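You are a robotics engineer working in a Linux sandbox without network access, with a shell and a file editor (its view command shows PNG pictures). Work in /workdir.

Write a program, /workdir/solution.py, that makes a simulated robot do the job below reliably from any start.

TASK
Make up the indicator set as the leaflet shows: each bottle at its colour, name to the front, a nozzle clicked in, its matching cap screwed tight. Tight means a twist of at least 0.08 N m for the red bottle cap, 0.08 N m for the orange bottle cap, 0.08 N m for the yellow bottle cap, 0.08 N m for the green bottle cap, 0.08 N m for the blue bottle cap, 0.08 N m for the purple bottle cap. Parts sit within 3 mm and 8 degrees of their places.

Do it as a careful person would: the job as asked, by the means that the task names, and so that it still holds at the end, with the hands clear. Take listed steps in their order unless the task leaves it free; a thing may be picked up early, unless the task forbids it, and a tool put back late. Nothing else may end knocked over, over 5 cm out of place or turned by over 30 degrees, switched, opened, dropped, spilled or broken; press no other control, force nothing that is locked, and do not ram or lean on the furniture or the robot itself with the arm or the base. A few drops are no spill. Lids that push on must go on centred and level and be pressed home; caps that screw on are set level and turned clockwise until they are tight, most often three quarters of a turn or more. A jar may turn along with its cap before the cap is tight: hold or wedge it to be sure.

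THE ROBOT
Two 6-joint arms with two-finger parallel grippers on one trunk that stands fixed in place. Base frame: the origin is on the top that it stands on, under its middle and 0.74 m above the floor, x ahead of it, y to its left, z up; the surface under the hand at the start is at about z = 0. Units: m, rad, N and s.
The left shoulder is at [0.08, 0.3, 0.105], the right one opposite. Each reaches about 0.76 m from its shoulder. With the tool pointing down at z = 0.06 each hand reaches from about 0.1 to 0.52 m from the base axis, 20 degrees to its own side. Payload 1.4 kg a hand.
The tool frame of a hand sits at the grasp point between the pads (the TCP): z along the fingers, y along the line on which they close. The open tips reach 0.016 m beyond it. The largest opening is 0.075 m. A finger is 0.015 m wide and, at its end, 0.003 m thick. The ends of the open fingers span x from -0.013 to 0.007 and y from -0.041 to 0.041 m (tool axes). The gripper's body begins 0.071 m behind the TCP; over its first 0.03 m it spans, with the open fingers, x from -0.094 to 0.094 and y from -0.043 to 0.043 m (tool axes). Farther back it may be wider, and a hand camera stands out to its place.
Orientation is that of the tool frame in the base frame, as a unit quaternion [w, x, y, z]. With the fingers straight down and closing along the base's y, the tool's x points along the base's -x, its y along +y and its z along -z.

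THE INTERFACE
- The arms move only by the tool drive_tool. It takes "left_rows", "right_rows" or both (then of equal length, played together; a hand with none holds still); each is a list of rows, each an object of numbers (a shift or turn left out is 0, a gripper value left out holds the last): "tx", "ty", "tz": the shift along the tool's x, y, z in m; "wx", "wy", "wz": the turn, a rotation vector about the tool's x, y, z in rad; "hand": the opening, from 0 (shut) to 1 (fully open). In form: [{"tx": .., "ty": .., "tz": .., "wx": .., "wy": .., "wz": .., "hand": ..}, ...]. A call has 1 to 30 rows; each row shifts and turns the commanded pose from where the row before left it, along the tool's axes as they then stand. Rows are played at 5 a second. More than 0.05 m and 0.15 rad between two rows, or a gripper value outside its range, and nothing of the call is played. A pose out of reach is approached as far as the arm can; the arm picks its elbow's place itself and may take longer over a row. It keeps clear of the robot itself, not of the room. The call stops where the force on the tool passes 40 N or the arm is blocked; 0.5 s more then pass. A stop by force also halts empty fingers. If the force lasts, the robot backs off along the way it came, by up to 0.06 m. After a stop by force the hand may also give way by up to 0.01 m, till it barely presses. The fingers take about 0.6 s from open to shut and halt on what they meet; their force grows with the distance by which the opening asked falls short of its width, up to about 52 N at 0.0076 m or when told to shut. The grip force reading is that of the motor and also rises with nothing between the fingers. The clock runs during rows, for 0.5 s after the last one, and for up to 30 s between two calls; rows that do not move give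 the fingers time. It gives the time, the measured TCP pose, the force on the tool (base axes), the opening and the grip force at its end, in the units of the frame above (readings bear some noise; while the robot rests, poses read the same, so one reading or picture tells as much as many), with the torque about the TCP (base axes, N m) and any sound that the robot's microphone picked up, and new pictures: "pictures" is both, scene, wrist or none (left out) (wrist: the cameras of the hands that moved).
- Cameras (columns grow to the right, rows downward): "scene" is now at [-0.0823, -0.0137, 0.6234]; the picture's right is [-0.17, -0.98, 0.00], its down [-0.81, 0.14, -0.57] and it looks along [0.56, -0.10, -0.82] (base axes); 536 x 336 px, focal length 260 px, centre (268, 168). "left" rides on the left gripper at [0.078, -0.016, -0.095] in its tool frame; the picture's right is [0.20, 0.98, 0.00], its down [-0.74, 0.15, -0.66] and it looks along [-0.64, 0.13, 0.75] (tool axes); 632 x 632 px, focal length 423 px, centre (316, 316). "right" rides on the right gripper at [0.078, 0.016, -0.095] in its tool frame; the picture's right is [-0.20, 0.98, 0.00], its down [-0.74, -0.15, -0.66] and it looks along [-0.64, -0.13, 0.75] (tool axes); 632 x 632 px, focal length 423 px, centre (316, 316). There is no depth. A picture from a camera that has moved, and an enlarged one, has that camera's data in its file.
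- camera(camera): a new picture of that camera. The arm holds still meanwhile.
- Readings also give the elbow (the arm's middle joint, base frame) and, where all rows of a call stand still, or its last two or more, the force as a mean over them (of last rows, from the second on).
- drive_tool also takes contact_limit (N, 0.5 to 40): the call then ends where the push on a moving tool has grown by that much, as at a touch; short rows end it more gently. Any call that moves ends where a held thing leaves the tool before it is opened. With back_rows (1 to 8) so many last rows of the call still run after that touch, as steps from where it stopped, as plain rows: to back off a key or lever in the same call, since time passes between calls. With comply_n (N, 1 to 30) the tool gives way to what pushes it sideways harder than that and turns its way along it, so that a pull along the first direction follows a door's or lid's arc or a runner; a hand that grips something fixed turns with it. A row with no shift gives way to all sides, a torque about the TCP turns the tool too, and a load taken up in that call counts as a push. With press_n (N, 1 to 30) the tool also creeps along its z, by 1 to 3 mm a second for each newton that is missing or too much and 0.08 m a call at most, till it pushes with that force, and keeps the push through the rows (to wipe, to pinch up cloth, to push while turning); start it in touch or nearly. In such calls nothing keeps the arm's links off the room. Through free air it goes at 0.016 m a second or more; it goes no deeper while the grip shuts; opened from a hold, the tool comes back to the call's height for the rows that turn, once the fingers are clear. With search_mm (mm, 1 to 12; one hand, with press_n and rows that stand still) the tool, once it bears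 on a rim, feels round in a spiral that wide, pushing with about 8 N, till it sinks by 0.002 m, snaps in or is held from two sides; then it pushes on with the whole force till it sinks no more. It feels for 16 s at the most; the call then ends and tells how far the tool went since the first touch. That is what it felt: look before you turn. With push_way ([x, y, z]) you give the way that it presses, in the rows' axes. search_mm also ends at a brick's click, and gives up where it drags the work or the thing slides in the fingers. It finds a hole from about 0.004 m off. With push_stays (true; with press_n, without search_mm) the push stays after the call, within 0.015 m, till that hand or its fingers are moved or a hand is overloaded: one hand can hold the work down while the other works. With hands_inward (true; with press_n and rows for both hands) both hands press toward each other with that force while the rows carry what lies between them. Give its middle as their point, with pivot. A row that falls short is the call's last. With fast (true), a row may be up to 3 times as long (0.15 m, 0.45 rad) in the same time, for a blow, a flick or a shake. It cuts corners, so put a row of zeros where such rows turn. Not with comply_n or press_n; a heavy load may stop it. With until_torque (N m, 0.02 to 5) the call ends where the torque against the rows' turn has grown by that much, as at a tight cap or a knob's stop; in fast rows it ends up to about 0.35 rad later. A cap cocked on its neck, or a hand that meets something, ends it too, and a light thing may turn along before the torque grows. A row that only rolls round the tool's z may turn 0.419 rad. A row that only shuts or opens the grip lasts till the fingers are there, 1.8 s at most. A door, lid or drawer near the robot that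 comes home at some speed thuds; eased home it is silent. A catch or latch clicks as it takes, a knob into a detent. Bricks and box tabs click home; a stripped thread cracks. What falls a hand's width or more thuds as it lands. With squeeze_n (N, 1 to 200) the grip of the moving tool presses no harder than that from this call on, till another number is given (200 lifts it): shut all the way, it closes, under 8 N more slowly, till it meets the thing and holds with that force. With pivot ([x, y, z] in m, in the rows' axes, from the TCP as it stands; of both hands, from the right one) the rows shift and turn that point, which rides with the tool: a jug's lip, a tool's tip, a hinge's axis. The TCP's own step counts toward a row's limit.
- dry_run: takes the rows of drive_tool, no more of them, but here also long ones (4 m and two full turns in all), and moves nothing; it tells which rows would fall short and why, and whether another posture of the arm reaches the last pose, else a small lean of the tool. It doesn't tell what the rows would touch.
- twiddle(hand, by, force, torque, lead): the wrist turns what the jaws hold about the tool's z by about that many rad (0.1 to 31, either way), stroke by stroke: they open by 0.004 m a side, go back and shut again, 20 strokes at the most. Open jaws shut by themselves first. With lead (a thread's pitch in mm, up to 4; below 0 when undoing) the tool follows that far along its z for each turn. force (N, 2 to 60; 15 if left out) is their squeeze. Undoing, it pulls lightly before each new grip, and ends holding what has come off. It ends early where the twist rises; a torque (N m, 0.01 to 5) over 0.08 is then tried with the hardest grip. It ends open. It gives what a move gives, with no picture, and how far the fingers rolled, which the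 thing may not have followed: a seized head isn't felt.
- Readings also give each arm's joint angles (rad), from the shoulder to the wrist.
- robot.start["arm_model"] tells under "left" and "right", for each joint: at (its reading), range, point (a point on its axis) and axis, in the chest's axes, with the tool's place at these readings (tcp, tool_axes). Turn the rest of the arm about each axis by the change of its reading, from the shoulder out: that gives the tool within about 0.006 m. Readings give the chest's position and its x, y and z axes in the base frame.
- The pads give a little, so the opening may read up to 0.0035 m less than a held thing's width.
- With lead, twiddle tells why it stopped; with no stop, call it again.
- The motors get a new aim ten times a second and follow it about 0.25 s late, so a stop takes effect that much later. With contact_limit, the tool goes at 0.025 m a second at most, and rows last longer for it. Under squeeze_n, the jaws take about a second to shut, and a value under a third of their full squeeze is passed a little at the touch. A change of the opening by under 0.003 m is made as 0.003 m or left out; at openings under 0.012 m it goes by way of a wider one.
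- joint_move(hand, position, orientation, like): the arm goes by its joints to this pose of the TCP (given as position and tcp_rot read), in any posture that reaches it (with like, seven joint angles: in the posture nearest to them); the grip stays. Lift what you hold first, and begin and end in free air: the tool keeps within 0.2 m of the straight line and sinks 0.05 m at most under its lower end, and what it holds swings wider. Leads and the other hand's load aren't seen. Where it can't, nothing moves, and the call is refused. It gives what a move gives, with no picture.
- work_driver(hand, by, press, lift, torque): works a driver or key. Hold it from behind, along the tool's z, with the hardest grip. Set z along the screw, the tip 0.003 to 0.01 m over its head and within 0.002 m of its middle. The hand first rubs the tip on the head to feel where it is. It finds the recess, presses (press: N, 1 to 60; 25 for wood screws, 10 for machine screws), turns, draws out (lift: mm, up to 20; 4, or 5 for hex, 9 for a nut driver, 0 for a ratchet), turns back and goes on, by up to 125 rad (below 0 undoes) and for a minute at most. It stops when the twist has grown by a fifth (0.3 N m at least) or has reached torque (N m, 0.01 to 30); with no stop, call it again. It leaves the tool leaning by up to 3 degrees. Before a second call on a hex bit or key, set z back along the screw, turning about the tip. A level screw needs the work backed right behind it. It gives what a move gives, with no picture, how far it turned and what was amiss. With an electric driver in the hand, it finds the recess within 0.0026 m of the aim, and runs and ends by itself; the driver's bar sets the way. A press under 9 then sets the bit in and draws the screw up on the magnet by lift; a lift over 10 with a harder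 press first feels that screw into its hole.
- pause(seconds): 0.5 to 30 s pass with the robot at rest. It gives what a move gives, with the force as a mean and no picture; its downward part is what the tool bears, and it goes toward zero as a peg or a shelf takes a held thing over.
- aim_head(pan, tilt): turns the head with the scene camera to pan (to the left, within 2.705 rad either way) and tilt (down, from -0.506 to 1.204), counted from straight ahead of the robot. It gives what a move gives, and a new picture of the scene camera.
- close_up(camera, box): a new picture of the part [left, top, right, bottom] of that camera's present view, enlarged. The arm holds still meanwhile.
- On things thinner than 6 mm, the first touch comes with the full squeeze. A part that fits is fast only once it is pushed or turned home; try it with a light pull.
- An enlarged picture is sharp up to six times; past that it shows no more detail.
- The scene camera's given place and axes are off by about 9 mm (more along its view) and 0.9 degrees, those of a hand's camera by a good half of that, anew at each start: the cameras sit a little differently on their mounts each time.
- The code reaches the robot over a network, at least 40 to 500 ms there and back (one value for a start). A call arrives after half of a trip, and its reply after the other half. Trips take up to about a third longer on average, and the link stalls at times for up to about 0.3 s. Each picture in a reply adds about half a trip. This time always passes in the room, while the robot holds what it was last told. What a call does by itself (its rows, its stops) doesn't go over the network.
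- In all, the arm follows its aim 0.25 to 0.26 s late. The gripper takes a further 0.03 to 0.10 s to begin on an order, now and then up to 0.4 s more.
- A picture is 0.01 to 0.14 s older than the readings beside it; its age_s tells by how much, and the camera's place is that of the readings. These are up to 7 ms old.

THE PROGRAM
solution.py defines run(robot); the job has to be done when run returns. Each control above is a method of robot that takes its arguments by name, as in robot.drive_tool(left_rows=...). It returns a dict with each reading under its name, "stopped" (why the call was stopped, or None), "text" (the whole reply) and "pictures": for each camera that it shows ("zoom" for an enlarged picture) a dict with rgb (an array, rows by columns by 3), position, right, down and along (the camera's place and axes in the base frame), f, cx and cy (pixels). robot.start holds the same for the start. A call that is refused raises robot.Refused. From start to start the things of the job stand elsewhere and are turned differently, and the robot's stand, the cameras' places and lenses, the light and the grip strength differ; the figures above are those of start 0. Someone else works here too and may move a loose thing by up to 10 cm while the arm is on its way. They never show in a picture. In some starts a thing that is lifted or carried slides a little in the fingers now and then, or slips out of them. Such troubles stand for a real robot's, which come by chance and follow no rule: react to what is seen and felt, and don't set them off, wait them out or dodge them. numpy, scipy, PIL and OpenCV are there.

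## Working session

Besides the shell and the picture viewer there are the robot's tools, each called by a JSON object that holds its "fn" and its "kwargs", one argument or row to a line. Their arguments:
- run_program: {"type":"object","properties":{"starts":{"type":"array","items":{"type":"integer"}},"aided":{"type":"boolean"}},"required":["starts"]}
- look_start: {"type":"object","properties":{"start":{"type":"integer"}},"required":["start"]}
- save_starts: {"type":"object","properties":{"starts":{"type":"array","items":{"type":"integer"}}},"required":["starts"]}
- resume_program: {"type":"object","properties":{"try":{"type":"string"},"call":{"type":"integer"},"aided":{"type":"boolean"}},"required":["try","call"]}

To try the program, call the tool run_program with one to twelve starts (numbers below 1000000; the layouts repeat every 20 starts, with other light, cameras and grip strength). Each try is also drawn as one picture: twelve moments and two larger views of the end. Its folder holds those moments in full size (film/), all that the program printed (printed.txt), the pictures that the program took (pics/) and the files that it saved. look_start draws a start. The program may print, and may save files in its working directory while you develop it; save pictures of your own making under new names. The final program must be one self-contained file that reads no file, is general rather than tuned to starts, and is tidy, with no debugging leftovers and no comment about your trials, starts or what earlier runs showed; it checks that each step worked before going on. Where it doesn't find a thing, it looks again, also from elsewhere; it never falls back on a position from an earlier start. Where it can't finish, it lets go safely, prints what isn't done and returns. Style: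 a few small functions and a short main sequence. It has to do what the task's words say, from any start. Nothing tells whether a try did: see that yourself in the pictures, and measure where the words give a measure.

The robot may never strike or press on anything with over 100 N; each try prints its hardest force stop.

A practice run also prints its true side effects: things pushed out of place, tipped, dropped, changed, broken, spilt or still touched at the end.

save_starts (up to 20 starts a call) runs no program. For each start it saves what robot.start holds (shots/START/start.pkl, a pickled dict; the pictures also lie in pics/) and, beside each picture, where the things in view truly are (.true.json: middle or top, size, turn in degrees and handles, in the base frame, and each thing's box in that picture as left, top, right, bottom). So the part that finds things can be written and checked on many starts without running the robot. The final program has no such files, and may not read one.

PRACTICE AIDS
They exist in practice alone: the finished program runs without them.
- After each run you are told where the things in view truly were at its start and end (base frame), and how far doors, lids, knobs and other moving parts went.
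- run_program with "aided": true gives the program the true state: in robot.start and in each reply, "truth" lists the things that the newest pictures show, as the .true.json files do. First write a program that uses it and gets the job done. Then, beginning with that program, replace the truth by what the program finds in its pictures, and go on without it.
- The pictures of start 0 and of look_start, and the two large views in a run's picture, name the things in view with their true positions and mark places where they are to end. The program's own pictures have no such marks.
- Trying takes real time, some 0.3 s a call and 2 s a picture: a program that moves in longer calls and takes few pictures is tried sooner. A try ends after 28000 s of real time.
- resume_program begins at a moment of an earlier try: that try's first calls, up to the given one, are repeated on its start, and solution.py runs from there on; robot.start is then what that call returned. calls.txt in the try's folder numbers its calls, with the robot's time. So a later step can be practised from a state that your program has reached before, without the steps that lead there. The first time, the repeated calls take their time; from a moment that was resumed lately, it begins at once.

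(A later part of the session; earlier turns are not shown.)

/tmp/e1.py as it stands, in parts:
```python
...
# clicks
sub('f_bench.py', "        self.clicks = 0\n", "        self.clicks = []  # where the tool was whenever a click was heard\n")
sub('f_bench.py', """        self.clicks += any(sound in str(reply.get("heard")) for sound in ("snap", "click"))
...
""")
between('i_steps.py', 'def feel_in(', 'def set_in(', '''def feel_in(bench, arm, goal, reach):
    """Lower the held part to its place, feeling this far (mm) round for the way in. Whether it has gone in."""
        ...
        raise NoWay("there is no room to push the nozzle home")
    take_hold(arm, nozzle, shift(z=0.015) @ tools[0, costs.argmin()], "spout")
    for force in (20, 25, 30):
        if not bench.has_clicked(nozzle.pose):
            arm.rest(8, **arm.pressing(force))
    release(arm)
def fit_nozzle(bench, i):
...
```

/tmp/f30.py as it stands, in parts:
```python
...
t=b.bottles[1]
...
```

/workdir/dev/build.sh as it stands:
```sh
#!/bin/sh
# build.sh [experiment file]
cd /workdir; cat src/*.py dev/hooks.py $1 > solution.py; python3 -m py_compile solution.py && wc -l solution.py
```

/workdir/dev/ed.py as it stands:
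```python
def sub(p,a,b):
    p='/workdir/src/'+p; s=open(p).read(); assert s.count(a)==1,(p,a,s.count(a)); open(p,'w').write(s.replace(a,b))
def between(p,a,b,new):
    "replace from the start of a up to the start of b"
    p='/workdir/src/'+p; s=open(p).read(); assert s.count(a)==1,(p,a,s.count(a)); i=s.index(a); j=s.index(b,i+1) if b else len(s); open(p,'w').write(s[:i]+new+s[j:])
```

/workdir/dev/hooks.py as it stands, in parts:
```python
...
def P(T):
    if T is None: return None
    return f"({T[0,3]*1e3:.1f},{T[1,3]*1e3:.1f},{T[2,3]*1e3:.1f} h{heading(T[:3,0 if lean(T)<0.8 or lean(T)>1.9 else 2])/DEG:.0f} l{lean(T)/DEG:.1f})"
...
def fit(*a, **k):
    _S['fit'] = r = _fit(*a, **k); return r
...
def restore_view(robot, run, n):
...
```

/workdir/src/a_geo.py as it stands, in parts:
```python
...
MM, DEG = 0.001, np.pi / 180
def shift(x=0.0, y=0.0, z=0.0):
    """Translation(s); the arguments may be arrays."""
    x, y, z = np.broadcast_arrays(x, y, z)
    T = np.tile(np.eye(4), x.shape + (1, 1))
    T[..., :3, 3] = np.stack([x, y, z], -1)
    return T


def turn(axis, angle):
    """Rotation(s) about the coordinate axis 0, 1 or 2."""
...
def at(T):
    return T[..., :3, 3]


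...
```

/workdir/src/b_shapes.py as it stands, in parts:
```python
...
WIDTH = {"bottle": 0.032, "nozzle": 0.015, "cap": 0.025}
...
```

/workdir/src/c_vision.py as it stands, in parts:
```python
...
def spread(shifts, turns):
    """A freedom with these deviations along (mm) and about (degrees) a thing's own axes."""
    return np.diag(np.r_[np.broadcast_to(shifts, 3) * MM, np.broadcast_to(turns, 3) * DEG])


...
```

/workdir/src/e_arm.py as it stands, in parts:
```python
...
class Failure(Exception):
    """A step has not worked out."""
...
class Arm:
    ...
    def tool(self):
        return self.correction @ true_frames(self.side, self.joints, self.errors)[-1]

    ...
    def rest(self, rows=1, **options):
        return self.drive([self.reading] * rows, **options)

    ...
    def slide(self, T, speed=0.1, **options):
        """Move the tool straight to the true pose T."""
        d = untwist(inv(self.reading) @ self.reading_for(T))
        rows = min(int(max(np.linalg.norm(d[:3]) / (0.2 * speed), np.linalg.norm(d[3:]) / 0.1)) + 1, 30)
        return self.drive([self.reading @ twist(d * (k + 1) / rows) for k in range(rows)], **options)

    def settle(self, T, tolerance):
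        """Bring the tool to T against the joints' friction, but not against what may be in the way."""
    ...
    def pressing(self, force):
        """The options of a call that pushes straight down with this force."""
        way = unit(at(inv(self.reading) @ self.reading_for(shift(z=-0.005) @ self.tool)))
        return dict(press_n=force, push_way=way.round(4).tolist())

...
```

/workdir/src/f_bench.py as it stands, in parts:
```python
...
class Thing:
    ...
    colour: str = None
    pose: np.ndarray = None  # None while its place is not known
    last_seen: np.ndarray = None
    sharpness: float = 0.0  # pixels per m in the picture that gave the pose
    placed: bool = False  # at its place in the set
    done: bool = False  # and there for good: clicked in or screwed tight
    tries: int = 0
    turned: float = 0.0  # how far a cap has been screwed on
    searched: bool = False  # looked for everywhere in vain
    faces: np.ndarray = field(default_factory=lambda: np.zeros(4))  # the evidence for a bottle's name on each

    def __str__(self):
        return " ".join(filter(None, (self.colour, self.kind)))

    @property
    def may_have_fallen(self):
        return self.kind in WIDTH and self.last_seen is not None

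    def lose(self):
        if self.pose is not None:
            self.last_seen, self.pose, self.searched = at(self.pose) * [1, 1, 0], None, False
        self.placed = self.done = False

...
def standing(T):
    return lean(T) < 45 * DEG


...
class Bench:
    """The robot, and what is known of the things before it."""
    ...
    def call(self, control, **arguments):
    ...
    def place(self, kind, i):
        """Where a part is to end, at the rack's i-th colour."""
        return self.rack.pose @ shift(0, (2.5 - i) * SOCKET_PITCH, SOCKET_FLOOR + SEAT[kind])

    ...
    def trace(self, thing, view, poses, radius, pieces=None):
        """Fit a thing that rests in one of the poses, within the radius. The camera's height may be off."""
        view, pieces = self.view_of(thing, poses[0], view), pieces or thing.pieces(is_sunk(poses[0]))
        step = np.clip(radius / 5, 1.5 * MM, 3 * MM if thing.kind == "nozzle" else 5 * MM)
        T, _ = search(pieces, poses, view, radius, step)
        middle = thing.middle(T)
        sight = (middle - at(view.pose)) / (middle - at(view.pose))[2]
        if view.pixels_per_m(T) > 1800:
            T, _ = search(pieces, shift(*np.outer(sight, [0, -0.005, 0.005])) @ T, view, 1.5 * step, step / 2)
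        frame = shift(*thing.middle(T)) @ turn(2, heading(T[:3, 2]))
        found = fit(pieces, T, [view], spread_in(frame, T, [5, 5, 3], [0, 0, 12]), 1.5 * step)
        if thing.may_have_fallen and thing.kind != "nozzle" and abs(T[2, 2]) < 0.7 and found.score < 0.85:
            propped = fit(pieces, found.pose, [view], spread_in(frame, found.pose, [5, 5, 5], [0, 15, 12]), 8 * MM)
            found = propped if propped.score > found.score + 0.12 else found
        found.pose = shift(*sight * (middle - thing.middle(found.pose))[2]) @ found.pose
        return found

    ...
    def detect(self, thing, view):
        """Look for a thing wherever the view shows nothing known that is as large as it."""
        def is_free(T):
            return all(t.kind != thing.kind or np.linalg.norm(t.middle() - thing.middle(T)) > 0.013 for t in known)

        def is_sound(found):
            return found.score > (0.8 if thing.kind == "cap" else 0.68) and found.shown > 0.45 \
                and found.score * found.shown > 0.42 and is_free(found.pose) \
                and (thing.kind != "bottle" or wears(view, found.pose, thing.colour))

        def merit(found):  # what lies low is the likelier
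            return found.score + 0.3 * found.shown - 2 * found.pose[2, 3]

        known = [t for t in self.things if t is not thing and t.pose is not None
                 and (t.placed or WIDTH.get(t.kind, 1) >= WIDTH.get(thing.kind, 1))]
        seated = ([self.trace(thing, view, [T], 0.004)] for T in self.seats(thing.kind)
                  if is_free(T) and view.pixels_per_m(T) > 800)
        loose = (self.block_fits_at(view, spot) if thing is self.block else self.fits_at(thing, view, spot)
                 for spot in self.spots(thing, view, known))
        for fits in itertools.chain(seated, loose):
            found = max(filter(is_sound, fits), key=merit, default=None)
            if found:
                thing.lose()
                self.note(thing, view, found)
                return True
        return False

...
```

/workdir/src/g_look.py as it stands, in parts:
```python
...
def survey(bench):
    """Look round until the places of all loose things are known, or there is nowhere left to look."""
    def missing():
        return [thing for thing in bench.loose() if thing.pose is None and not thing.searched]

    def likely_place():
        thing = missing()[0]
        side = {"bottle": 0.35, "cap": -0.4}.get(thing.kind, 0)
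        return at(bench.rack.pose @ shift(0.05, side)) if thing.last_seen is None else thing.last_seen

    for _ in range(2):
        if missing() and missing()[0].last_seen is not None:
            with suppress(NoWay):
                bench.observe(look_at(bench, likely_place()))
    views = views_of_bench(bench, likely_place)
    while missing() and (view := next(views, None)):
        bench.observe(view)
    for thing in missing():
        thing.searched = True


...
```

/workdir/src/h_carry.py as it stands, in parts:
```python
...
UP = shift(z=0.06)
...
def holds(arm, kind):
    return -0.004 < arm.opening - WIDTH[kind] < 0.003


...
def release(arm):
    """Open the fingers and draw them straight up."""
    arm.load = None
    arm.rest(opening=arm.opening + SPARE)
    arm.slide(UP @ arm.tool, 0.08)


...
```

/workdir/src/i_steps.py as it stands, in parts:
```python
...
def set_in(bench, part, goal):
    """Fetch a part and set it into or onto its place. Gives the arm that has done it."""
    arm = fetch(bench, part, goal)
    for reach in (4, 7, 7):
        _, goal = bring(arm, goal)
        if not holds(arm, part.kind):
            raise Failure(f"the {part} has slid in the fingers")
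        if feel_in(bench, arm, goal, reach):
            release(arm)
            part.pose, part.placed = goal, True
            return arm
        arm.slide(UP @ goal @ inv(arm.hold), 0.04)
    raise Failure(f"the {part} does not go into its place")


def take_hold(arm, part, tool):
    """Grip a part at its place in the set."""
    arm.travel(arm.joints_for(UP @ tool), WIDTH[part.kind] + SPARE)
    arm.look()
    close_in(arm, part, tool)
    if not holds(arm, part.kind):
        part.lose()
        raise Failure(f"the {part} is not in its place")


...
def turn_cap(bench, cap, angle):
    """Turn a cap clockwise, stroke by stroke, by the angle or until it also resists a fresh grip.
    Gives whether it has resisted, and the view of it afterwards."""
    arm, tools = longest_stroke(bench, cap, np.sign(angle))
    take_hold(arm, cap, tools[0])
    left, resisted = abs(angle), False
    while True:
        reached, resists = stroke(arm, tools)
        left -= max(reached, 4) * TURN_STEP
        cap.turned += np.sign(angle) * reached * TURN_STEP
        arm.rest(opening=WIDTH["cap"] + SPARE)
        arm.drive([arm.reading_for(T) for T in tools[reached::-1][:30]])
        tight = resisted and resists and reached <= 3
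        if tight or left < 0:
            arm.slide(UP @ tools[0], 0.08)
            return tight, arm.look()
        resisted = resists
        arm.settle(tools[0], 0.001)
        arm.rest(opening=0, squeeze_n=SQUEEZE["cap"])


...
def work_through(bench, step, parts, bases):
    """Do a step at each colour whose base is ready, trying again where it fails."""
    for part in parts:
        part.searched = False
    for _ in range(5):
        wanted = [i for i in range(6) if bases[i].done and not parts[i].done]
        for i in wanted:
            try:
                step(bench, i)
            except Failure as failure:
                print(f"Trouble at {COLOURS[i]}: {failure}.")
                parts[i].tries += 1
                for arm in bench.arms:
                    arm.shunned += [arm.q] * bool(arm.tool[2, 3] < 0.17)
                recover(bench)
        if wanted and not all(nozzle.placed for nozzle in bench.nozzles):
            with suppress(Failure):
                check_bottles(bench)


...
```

```bash
cd /workdir && sed -i 's/, "spout")/, 0.002)/; s/arm.rest(8, \*\*arm.pressing(force))/arm.rest(8, squeeze_n=10, **arm.pressing(force))/' /tmp/e1.py && cat >> /tmp/e1.py <<'E'
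sub('i_steps.py', '''def take_hold(arm, part, tool):
    """Grip a part at its place in the set."""''', '''def take_hold(arm, part, tool, least):
    """Grip a part at its place in the set, where it is at least this wide."""''')
sub('i_steps.py', '''    if not holds(arm, part.kind):
        part.lose()
        raise Failure(f"the {part} is not in its place")''', '''    if not least < arm.opening < WIDTH[part.kind] + 0.003:
        part.lose()
        raise Failure(f"the {part} is not in its place")''')
sub('i_steps.py', 'take_hold(arm, cap, tools[0])', 'take_hold(arm, cap, tools[0], WIDTH["cap"] - 0.004)')
# searching again
sub('f_bench.py', "    searched: bool = False  # looked for everywhere in vain\n", "    searches: int = 0  # how often it has been looked for everywhere in vain\n")
sub('f_bench.py', "self.last_seen, self.pose, self.searched = at(self.pose) * [1, 1, 0], None, False", "self.last_seen, self.pose, self.searches = at(self.pose) * [1, 1, 0], None, 0")
sub('g_look.py', "if thing.pose is None and not thing.searched]", "if thing.pose is None and thing.searches <= thing.tries]")
sub('g_look.py', "        thing.searched = True\n", "        thing.searches += 1\n")
sub('i_steps.py', """    for part in parts:
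        part.searched = False
""", "")
sub('f_bench.py', '''        """Look for a thing wherever the view shows nothing known that is as large as it."""
''', '''        """Look for a thing wherever the view shows nothing known that is as large as it.
        After searches in vain, a poorer fit will do."""
''')
sub('f_bench.py', '''            return found.score > (0.8 if thing.kind == "cap" else 0.68) and found.shown > 0.45 \\
                and found.score * found.shown > 0.42 and is_free(found.pose) \\
''', '''            least = (0.8 if thing.kind == "cap" else 0.68) - 0.05 * min(thing.searches, 3)
            return found.score > least and found.shown > 0.45 \\
                and found.score * found.shown > 0.42 and is_free(found.pose) \\
''')
sub('f_bench.py', '''        if thing.may_have_fallen and thing.kind != "nozzle" and abs(T[2, 2]) < 0.7 and found.score < 0.85:
''', '''        if thing.kind == "bottle" and standing(T) and 0.45 < found.score < 0.75:  # it may be turned otherwise
            turned = [fit(pieces, found.pose @ turn(2, a * DEG), [view], spread([5, 5, 3], [0, 0, 12]), 1.5 * step)
                      for a in (-15, 15)]
            found = max([found] + [other for other in turned if other.score > found.score + 0.08],
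                        key=lambda other: other.score)
        if thing.may_have_fallen and thing.kind != "nozzle" and abs(T[2, 2]) < 0.7 and found.score < 0.85:
''')
E
python3 /tmp/e1.py && cat src/*.py | awk 'length>120'; python3 /tmp/f30.py; sed -n '/def trace/,/def note/p' src/f_bench.py
```

```text
[0.2286 0.0452 0.    ]
008_zoom [array([0.156, 0.256, 0.035]), array([0.258, 0.308, 0.035])] open [1. 1. 1. 1. 1.]
    [0.155 0.256 0.   ] 0 0.76 1.0 True
    [0.197 0.266 0.016] 90 0.42 0.83 True
    [0.272 0.327 0.   ] 0 0.15 0.36 True
    [0.202 0.332 0.016] 90 0.14 0.56 False
012_zoom [array([0.156, 0.256, 0.035]), array([0.296, 0.341, 0.035]), array([0.258, 0.308, 0.035])] open [1. 1. 1. 1. 1.]
    [0.155 0.256 0.   ] 0 0.74 1.0 True
    [0.197 0.266 0.016] 90 0.39 0.86 True
    [0.311 0.352 0.   ] 0 0.46 0.49 True
    [0.272 0.328 0.016] 90 0.49 0.71 True
    [ 0.276  0.328 -0.   ] 0 0.18 0.94 False
    [0.301 0.299 0.016] 90 0.16 1.0 False
059_zoom [array([0.156, 0.255, 0.035]), array([0.296, 0.341, 0.035]), array([0.258, 0.309, 0.035])] open [1. 1. 1. 1. 1.]
    [0.155 0.256 0.   ] 0 0.75 1.0 True
    [0.197 0.266 0.016] 90 0.42 0.86 True
    [ 0.311  0.352 -0.   ] 0 0.46 0.49 True
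    [0.272 0.328 0.016] 90 0.47 0.71 True
    [ 0.276  0.328 -0.   ] 0 0.22 0.94 False
    [0.229 0.261 0.016] 90 0.08 0.98 False
062_zoom [array([0.156, 0.256, 0.035]), array([0.258, 0.308, 0.035])] open [1. 1. 1. 1. 1.]
    [0.155 0.256 0.   ] 0 0.78 1.0 True
    [0.197 0.267 0.016] 90 0.45 0.83 True
    [ 0.272  0.327 -0.   ] 0 0.15 0.36 True
    [0.202 0.331 0.016] 90 0.15 0.56 False
    def trace(self, thing, view, poses, radius, pieces=None):
        """Fit a thing that rests in one of the poses, within the radius. The camera's height may be off."""
        view, pieces = self.view_of(thing, poses[0], view), pieces or thing.pieces(is_sunk(poses[0]))
        step = np.clip(radius / 5, 1.5 * MM, 3 * MM if thing.kind == "nozzle" else 5 * MM)
        T, _ = search(pieces, poses, view, radius, step)
        middle = thing.middle(T)
        sight = (middle - at(view.pose)) / (middle - at(view.pose))[2]
        if view.pixels_per_m(T) > 1800:
            T, _ = search(pieces, shift(*np.outer(sight, [0, -0.005, 0.005])) @ T, view, 1.5 * step, step / 2)
        frame = shift(*thing.middle(T)) @ turn(2, heading(T[:3, 2]))
        found = fit(pieces, T, [view], spread_in(frame, T, [5, 5, 3], [0, 0, 12]), 1.5 * step)
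        if thing.kind == "bottle" and standing(T) and 0.45 < found.score < 0.75:  # it may be turned otherwise
            turned = [fit(pieces, found.pose @ turn(2, a * DEG), [view], spread([5, 5, 3], [0, 0, 12]), 1.5 * step)
                      for a in (-15, 15)]
            found = max([found] + [other for other in turned if other.score > found.score + 0.08],
                        key=lambda other: other.score)
        if thing.may_have_fallen and thing.kind != "nozzle" and abs(T[2, 2]) < 0.7 and found.score < 0.85:
            propped = fit(pieces, found.pose, [view], spread_in(frame, found.pose, [5, 5, 5], [0, 15, 12]), 8 * MM)
            found = propped if propped.score > found.score + 0.12 else found
        found.pose = shift(*sight * (middle - thing.middle(found.pose))[2]) @ found.pose
        return found

    def note(self, thing, view, found):
```

```bash
cd /workdir && python3 - <<'E'
exec(open('/workdir/dev/ed.py').read())
between('f_bench.py','            turned = [fit(','        if thing.may_have_fallen and thing.kind != "nozzle" and abs(','''            for start in found.pose @ turn(2, np.array([-15, 15]) * DEG):
                turned = fit(pieces, start, [view], spread([5, 5, 3], [0, 0, 12]), 1.5 * step)
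                found = turned if turned.score > found.score + 0.08 else found
''')
E
python3 /tmp/f30.py | grep -A1 zoom; nproc
for r in 031_start80 031_start88 031_start96 029_start63; do python3 dev/t_reg.py $r 3 > /tmp/reg_$r.txt 2>&1 & done; wait; tail -n 4 /tmp/reg_0*.txt | cut -c1-330
cat > /tmp/x3.py <<'E'
def experiment(robot):
    bench, arm = restore_view(robot, '029_start63', 286)
    bench.clicks = []
    release(arm)
    nozzle = bench.nozzles[1]; nozzle.pose = bench.place('nozzle', 1); nozzle.placed = True
    fit_nozzle(bench, 1)
    r = bench.call('camera', camera=arm.side)
    print(nozzle.done, [(t['centre'], t['tilt']) for t in r.get('truth', []) if t['name'] == 'dropper nozzle'])
E
sh dev/build.sh /tmp/x3.py
```

```text
008_zoom [array([0.156, 0.256, 0.035]), array([0.258, 0.308, 0.035])] open [1. 1. 1. 1. 1.]
    [0.155 0.256 0.   ] 0 0.76 1.0 True
--
012_zoom [array([0.156, 0.256, 0.035]), array([0.296, 0.341, 0.035]), array([0.258, 0.308, 0.035])] open [1. 1. 1. 1. 1.]
    [0.155 0.256 0.   ] 0 0.74 1.0 True
--
059_zoom [array([0.156, 0.255, 0.035]), array([0.296, 0.341, 0.035]), array([0.258, 0.309, 0.035])] open [1. 1. 1. 1. 1.]
    [0.155 0.256 0.   ] 0 0.75 1.0 True
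--
062_zoom [array([0.156, 0.256, 0.035]), array([0.258, 0.308, 0.035])] open [1. 1. 1. 1. 1.]
    [0.155 0.256 0.   ] 0 0.78 1.0 True
2
==> /tmp/reg_029_start63.txt <==
490 right nozzle was [ 346. -104.    8.] 90 now [ 348. -110.    8.] 90 axis 179 ppm 1385
534 right purple cap was [ 420. -313.   20.] 0 now [ 425. -326.   20.] 0 axis 0 ppm 1473
621 right green cap was [ 471. -480.   20.] 0 now [ 475. -493.   20.] 0 axis 0 ppm 1964
[(('bottle', 'none'), 11), (('bottle', 'ok'), 9), (('cap', 'none'), 115), (('cap', 'ok'), 15), (('cap', 'wrong'), 3), (('nozzle', 'none'), 9), (('nozzle', 'ok'), 6), (('nozzle', 'wrong'), 2)] {'bottle': 113.46208214759827, 'cap': 29.295056343078613, 'nozzle': 51.85291123390198}

==> /tmp/reg_031_start80.txt <==

==> /tmp/reg_031_start88.txt <==
[(('bottle', 'none'), 13), (('bottle', 'ok'), 8), (('cap', 'none'), 89), (('cap', 'ok'), 11), (('nozzle', 'none'), 9), (('nozzle', 'ok'), 4)] {'bottle': 20.081719636917114, 'cap': 22.97486710548401, 'nozzle': 141.1438226699829}

==> /tmp/reg_031_start96.txt <==
416 right orange cap was [ 319. -438.   20.] 0 now [ 390. -480.   20.] 0 axis 0 ppm 1762
[(('bottle', 'none'), 21), (('bottle', 'ok'), 5), (('cap', 'none'), 113), (('cap', 'ok'), 8), (('cap', 'wrong'), 1), (('nozzle', 'none'), 8), (('nozzle', 'ok'), 7)] {'bottle': 104.45585942268372, 'cap': 58.61594605445862, 'nozzle': 17.933306217193604}
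1977 solution.pybash: 13570 Killed                     python3 dev/t_reg.py $r 3 > /tmp/reg_$r.txt 2>&1
```

{"fn": "resume_program", "kwargs": {
  "try": "029_start63",
  "call": 290,
  "aided": true
}}

```text
start 63: the program ran to its end; ended at 565 s after 13 calls; force stops 0; side effects: none; picture: runs/043_start63/film.png
truly, at the start (base frame, m): red dropper bottle middle [0.367, 0.215, 0.038], turned -99.0 degrees; orange dropper bottle middle [0.248, 0.148, 0.038], turned 143.0 degrees; yellow dropper bottle middle [0.451, 0.322, 0.038], turned -64.0 degrees; green dropper bottle middle [0.182, 0.239, 0.038], turned -88.0 degrees; blue dropper bottle middle [0.51, 0.08, 0.038], turned 134.0 degrees; purple dropper bottle middle [0.363, 0.109, 0.038], turned -68.0 degrees; dropper nozzle middle [0.4, 0.053, 0.008], turned 165.0 degrees; orange bottle cap middle [0.392, -0.451, 0.013], turned 121.0 degrees; yellow bottle cap middle [0.232, -0.308, 0.02], turned -106.0 degrees; dropper nozzle middle [0.409, -0.176, 0.024], turned -91.0 degrees; green bottle cap middle [0.47, -0.506, 0.02], turned -116.0 degrees; dropper nozzle middle [0.409, -0.221, 0.024], turned -91.0 degrees; blue bottle cap middle [0.303, -0.41, 0.013], turned -173.0 degrees; dropper nozzle middle [0.408, -0.266, 0.024], turned -91.0 degrees; purple bottle cap middle [0.421, -0.343, 0.02], turned -115.0 degrees; leaflet middle [0.562, -0.238, 0.133], turned -87.0 degrees
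truly, at the end (base frame, m): red dropper bottle middle [0.28, 0.033, 0.043], turned -90.0 degrees; orange dropper bottle middle [0.28, -0.025, 0.043], turned -90.0 degrees; yellow dropper bottle middle [0.28, -0.083, 0.043], turned -90.0 degrees; green dropper bottle middle [0.28, -0.141, 0.043], turned -90.0 degrees; blue dropper bottle middle [0.28, -0.199, 0.043], turned -90.0 degrees; purple dropper bottle middle [0.28, -0.257, 0.043], turned -90.0 degrees; dropper nozzle middle [0.28, 0.033, 0.089], turned 97.0 degrees; dropper nozzle middle [0.407, -0.087, 0.024], turned -93.0 degrees; yellow bottle cap middle [0.232, -0.308, 0.02], turned -106.0 degrees; dropper nozzle middle [0.28, -0.025, 0.088], turned -59.0 degrees; purple bottle cap middle [0.421, -0.343, 0.02], turned -115.0 degrees; nozzle block middle [0.404, -0.154, 0.008], turned -92.0 degrees; leaflet middle [0.562, -0.238, 0.133], turned -87.0 degrees
True [([0.28, 0.033, 0.089], 1), ([0.407, -0.087, 0.024], 0), ([0.28, -0.025, 0.088], 1)]
calls 299 clock 564.6 real 35 cpu 1
```

```bash
cd /workdir && cat > /tmp/x4.py <<'E'
def experiment(robot):
    robot.start.setdefault('pictures', {}).setdefault('scene', None)
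    bench = Bench(robot); arm = min(bench.arms, key=lambda a: a.tool[2, 3])
    x0, y0, _ = at(arm.tool); T = arm.tool
    def tr(*a):
        r = bench.call('camera', camera=arm.side)
        print(*a, P(arm.tool), 'w', arm.opening, [(t['centre'], t['tilt']) for t in r.get('truth', []) if 'centre' in t and abs(t['centre'][1] - y0) < 0.02 and abs(t['centre'][0] - x0) < 0.02])
    tr('start')
    arm.rest(opening=0.03); arm.slide(UP @ arm.tool); arm.slide(UP @ arm.tool)
    goal = shift(0.0015, -0.0005, 0.0145) @ T
    arm.slide(goal); arm.settle(goal, 0.001); arm.rest(opening=0, squeeze_n=35); tr('shut')
    for force in (20, 25, 30):
        if not bench.clicks:
            r = arm.rest(8, squeeze_n=10, **arm.pressing(force)); tr('press', r[arm.side + '_ft_force'], r['stopped'], r.get('heard'))
    release(arm); tr('end', len(bench.clicks))
E
sh dev/build.sh /tmp/x4.py
```

```text
1984 solution.py
```

{"fn": "resume_program", "kwargs": {
  "try": "033_start105",
  "call": 390,
  "aided": true
}}

```text
start 105: the program ran to its end; ended at 780 s after 13 calls; force stops 0; side effects: none; picture: runs/044_start105/film.png
truly, at the start (base frame, m): red dropper bottle middle [0.453, 0.331, 0.038], turned -72.0 degrees; orange dropper bottle middle [0.194, 0.173, 0.038], turned -63.0 degrees; yellow dropper bottle middle [0.303, 0.449, 0.038], turned -76.0 degrees; green dropper bottle middle [0.216, 0.347, 0.038], turned -49.0 degrees; blue dropper bottle middle [0.376, 0.157, 0.038], turned -85.0 degrees; purple dropper bottle middle [0.418, 0.236, 0.038], turned -66.0 degrees; red bottle cap middle [0.27, -0.391, 0.02], turned -61.0 degrees; orange bottle cap middle [0.496, -0.278, 0.013], turned -120.0 degrees; yellow bottle cap middle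 [0.205, -0.29, 0.02], turned -110.0 degrees; green bottle cap middle [0.4, -0.37, 0.02], turned -82.0 degrees; blue bottle cap middle [0.252, -0.332, 0.02], turned -69.0 degrees; dropper nozzle middle [0.41, -0.168, 0.007], turned -123.0 degrees; purple bottle cap middle [0.353, -0.251, 0.013], turned 97.0 degrees; nozzle block middle [0.417, -0.017, 0.008], turned -89.0 degrees; leaflet middle [0.584, 0.053, 0.133], turned -99.0 degrees; blue test lead middle [0.25, -0.684, 0.003]
truly, at the end (base frame, m): red dropper bottle middle [0.28, 0.133, 0.043], turned -90.0 degrees; orange dropper bottle middle [0.28, 0.075, 0.043], turned -90.0 degrees; yellow dropper bottle middle [0.28, 0.017, 0.043], turned -90.0 degrees; green dropper bottle middle [0.28, -0.041, 0.043], turned -90.0 degrees; blue dropper bottle middle [0.28, -0.099, 0.043], turned -90.0 degrees; purple dropper bottle middle [0.28, -0.157, 0.043], turned -90.0 degrees; dropper nozzle middle [0.28, 0.133, 0.089], turned -90.0 degrees; red bottle cap middle [0.27, -0.391, 0.02], turned -61.0 degrees; dropper nozzle middle [0.28, 0.075, 0.089], turned -105.0 degrees; orange bottle cap middle [0.496, -0.278, 0.013], turned -120.0 degrees; dropper nozzle middle [0.28, -0.041, 0.088], turned -74.0 degrees; yellow bottle cap middle [0.205, -0.29, 0.02], turned -110.0 degrees; dropper nozzle middle [0.28, -0.157, 0.089], turned -15.0 degrees; green bottle cap middle [0.4, -0.37, 0.02], turned -82.0 degrees; dropper nozzle middle [0.28, -0.099, 0.089], turned -14.0 degrees; blue bottle cap middle [0.252, -0.332, 0.02], turned -69.0 degrees
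start (277.2,-40.4,95.8 h155 l175.4) w 0.0137 [([0.281, -0.041, 0.043], 0), ([0.281, -0.042, 0.09], 3)]
shut (278.9,-41.1,110.5 h155 l175.5) w 0.0056 [([0.28, -0.042, 0.043], 0), ([0.281, -0.042, 0.09], 1)]
press [1.0, -1.9, 15.4] None snap (277.1,-36.1,107.3 h155 l172.5) w 0.0059 [([0.28, -0.039, 0.044], 3), ([0.28, -0.037, 0.089], 3)]
end 1 (279.9,-38.9,138.2 h155 l174.7) w 0.0218 [([0.28, -0.041, 0.043], 0), ([0.28, -0.041, 0.088], 0)]
calls 13 clock 779.5 real 40 cpu 1
```

```bash
cd /workdir && cp -r src /tmp/src_old11 && sh dev/build.sh
```

```text
1969 solution.py
```

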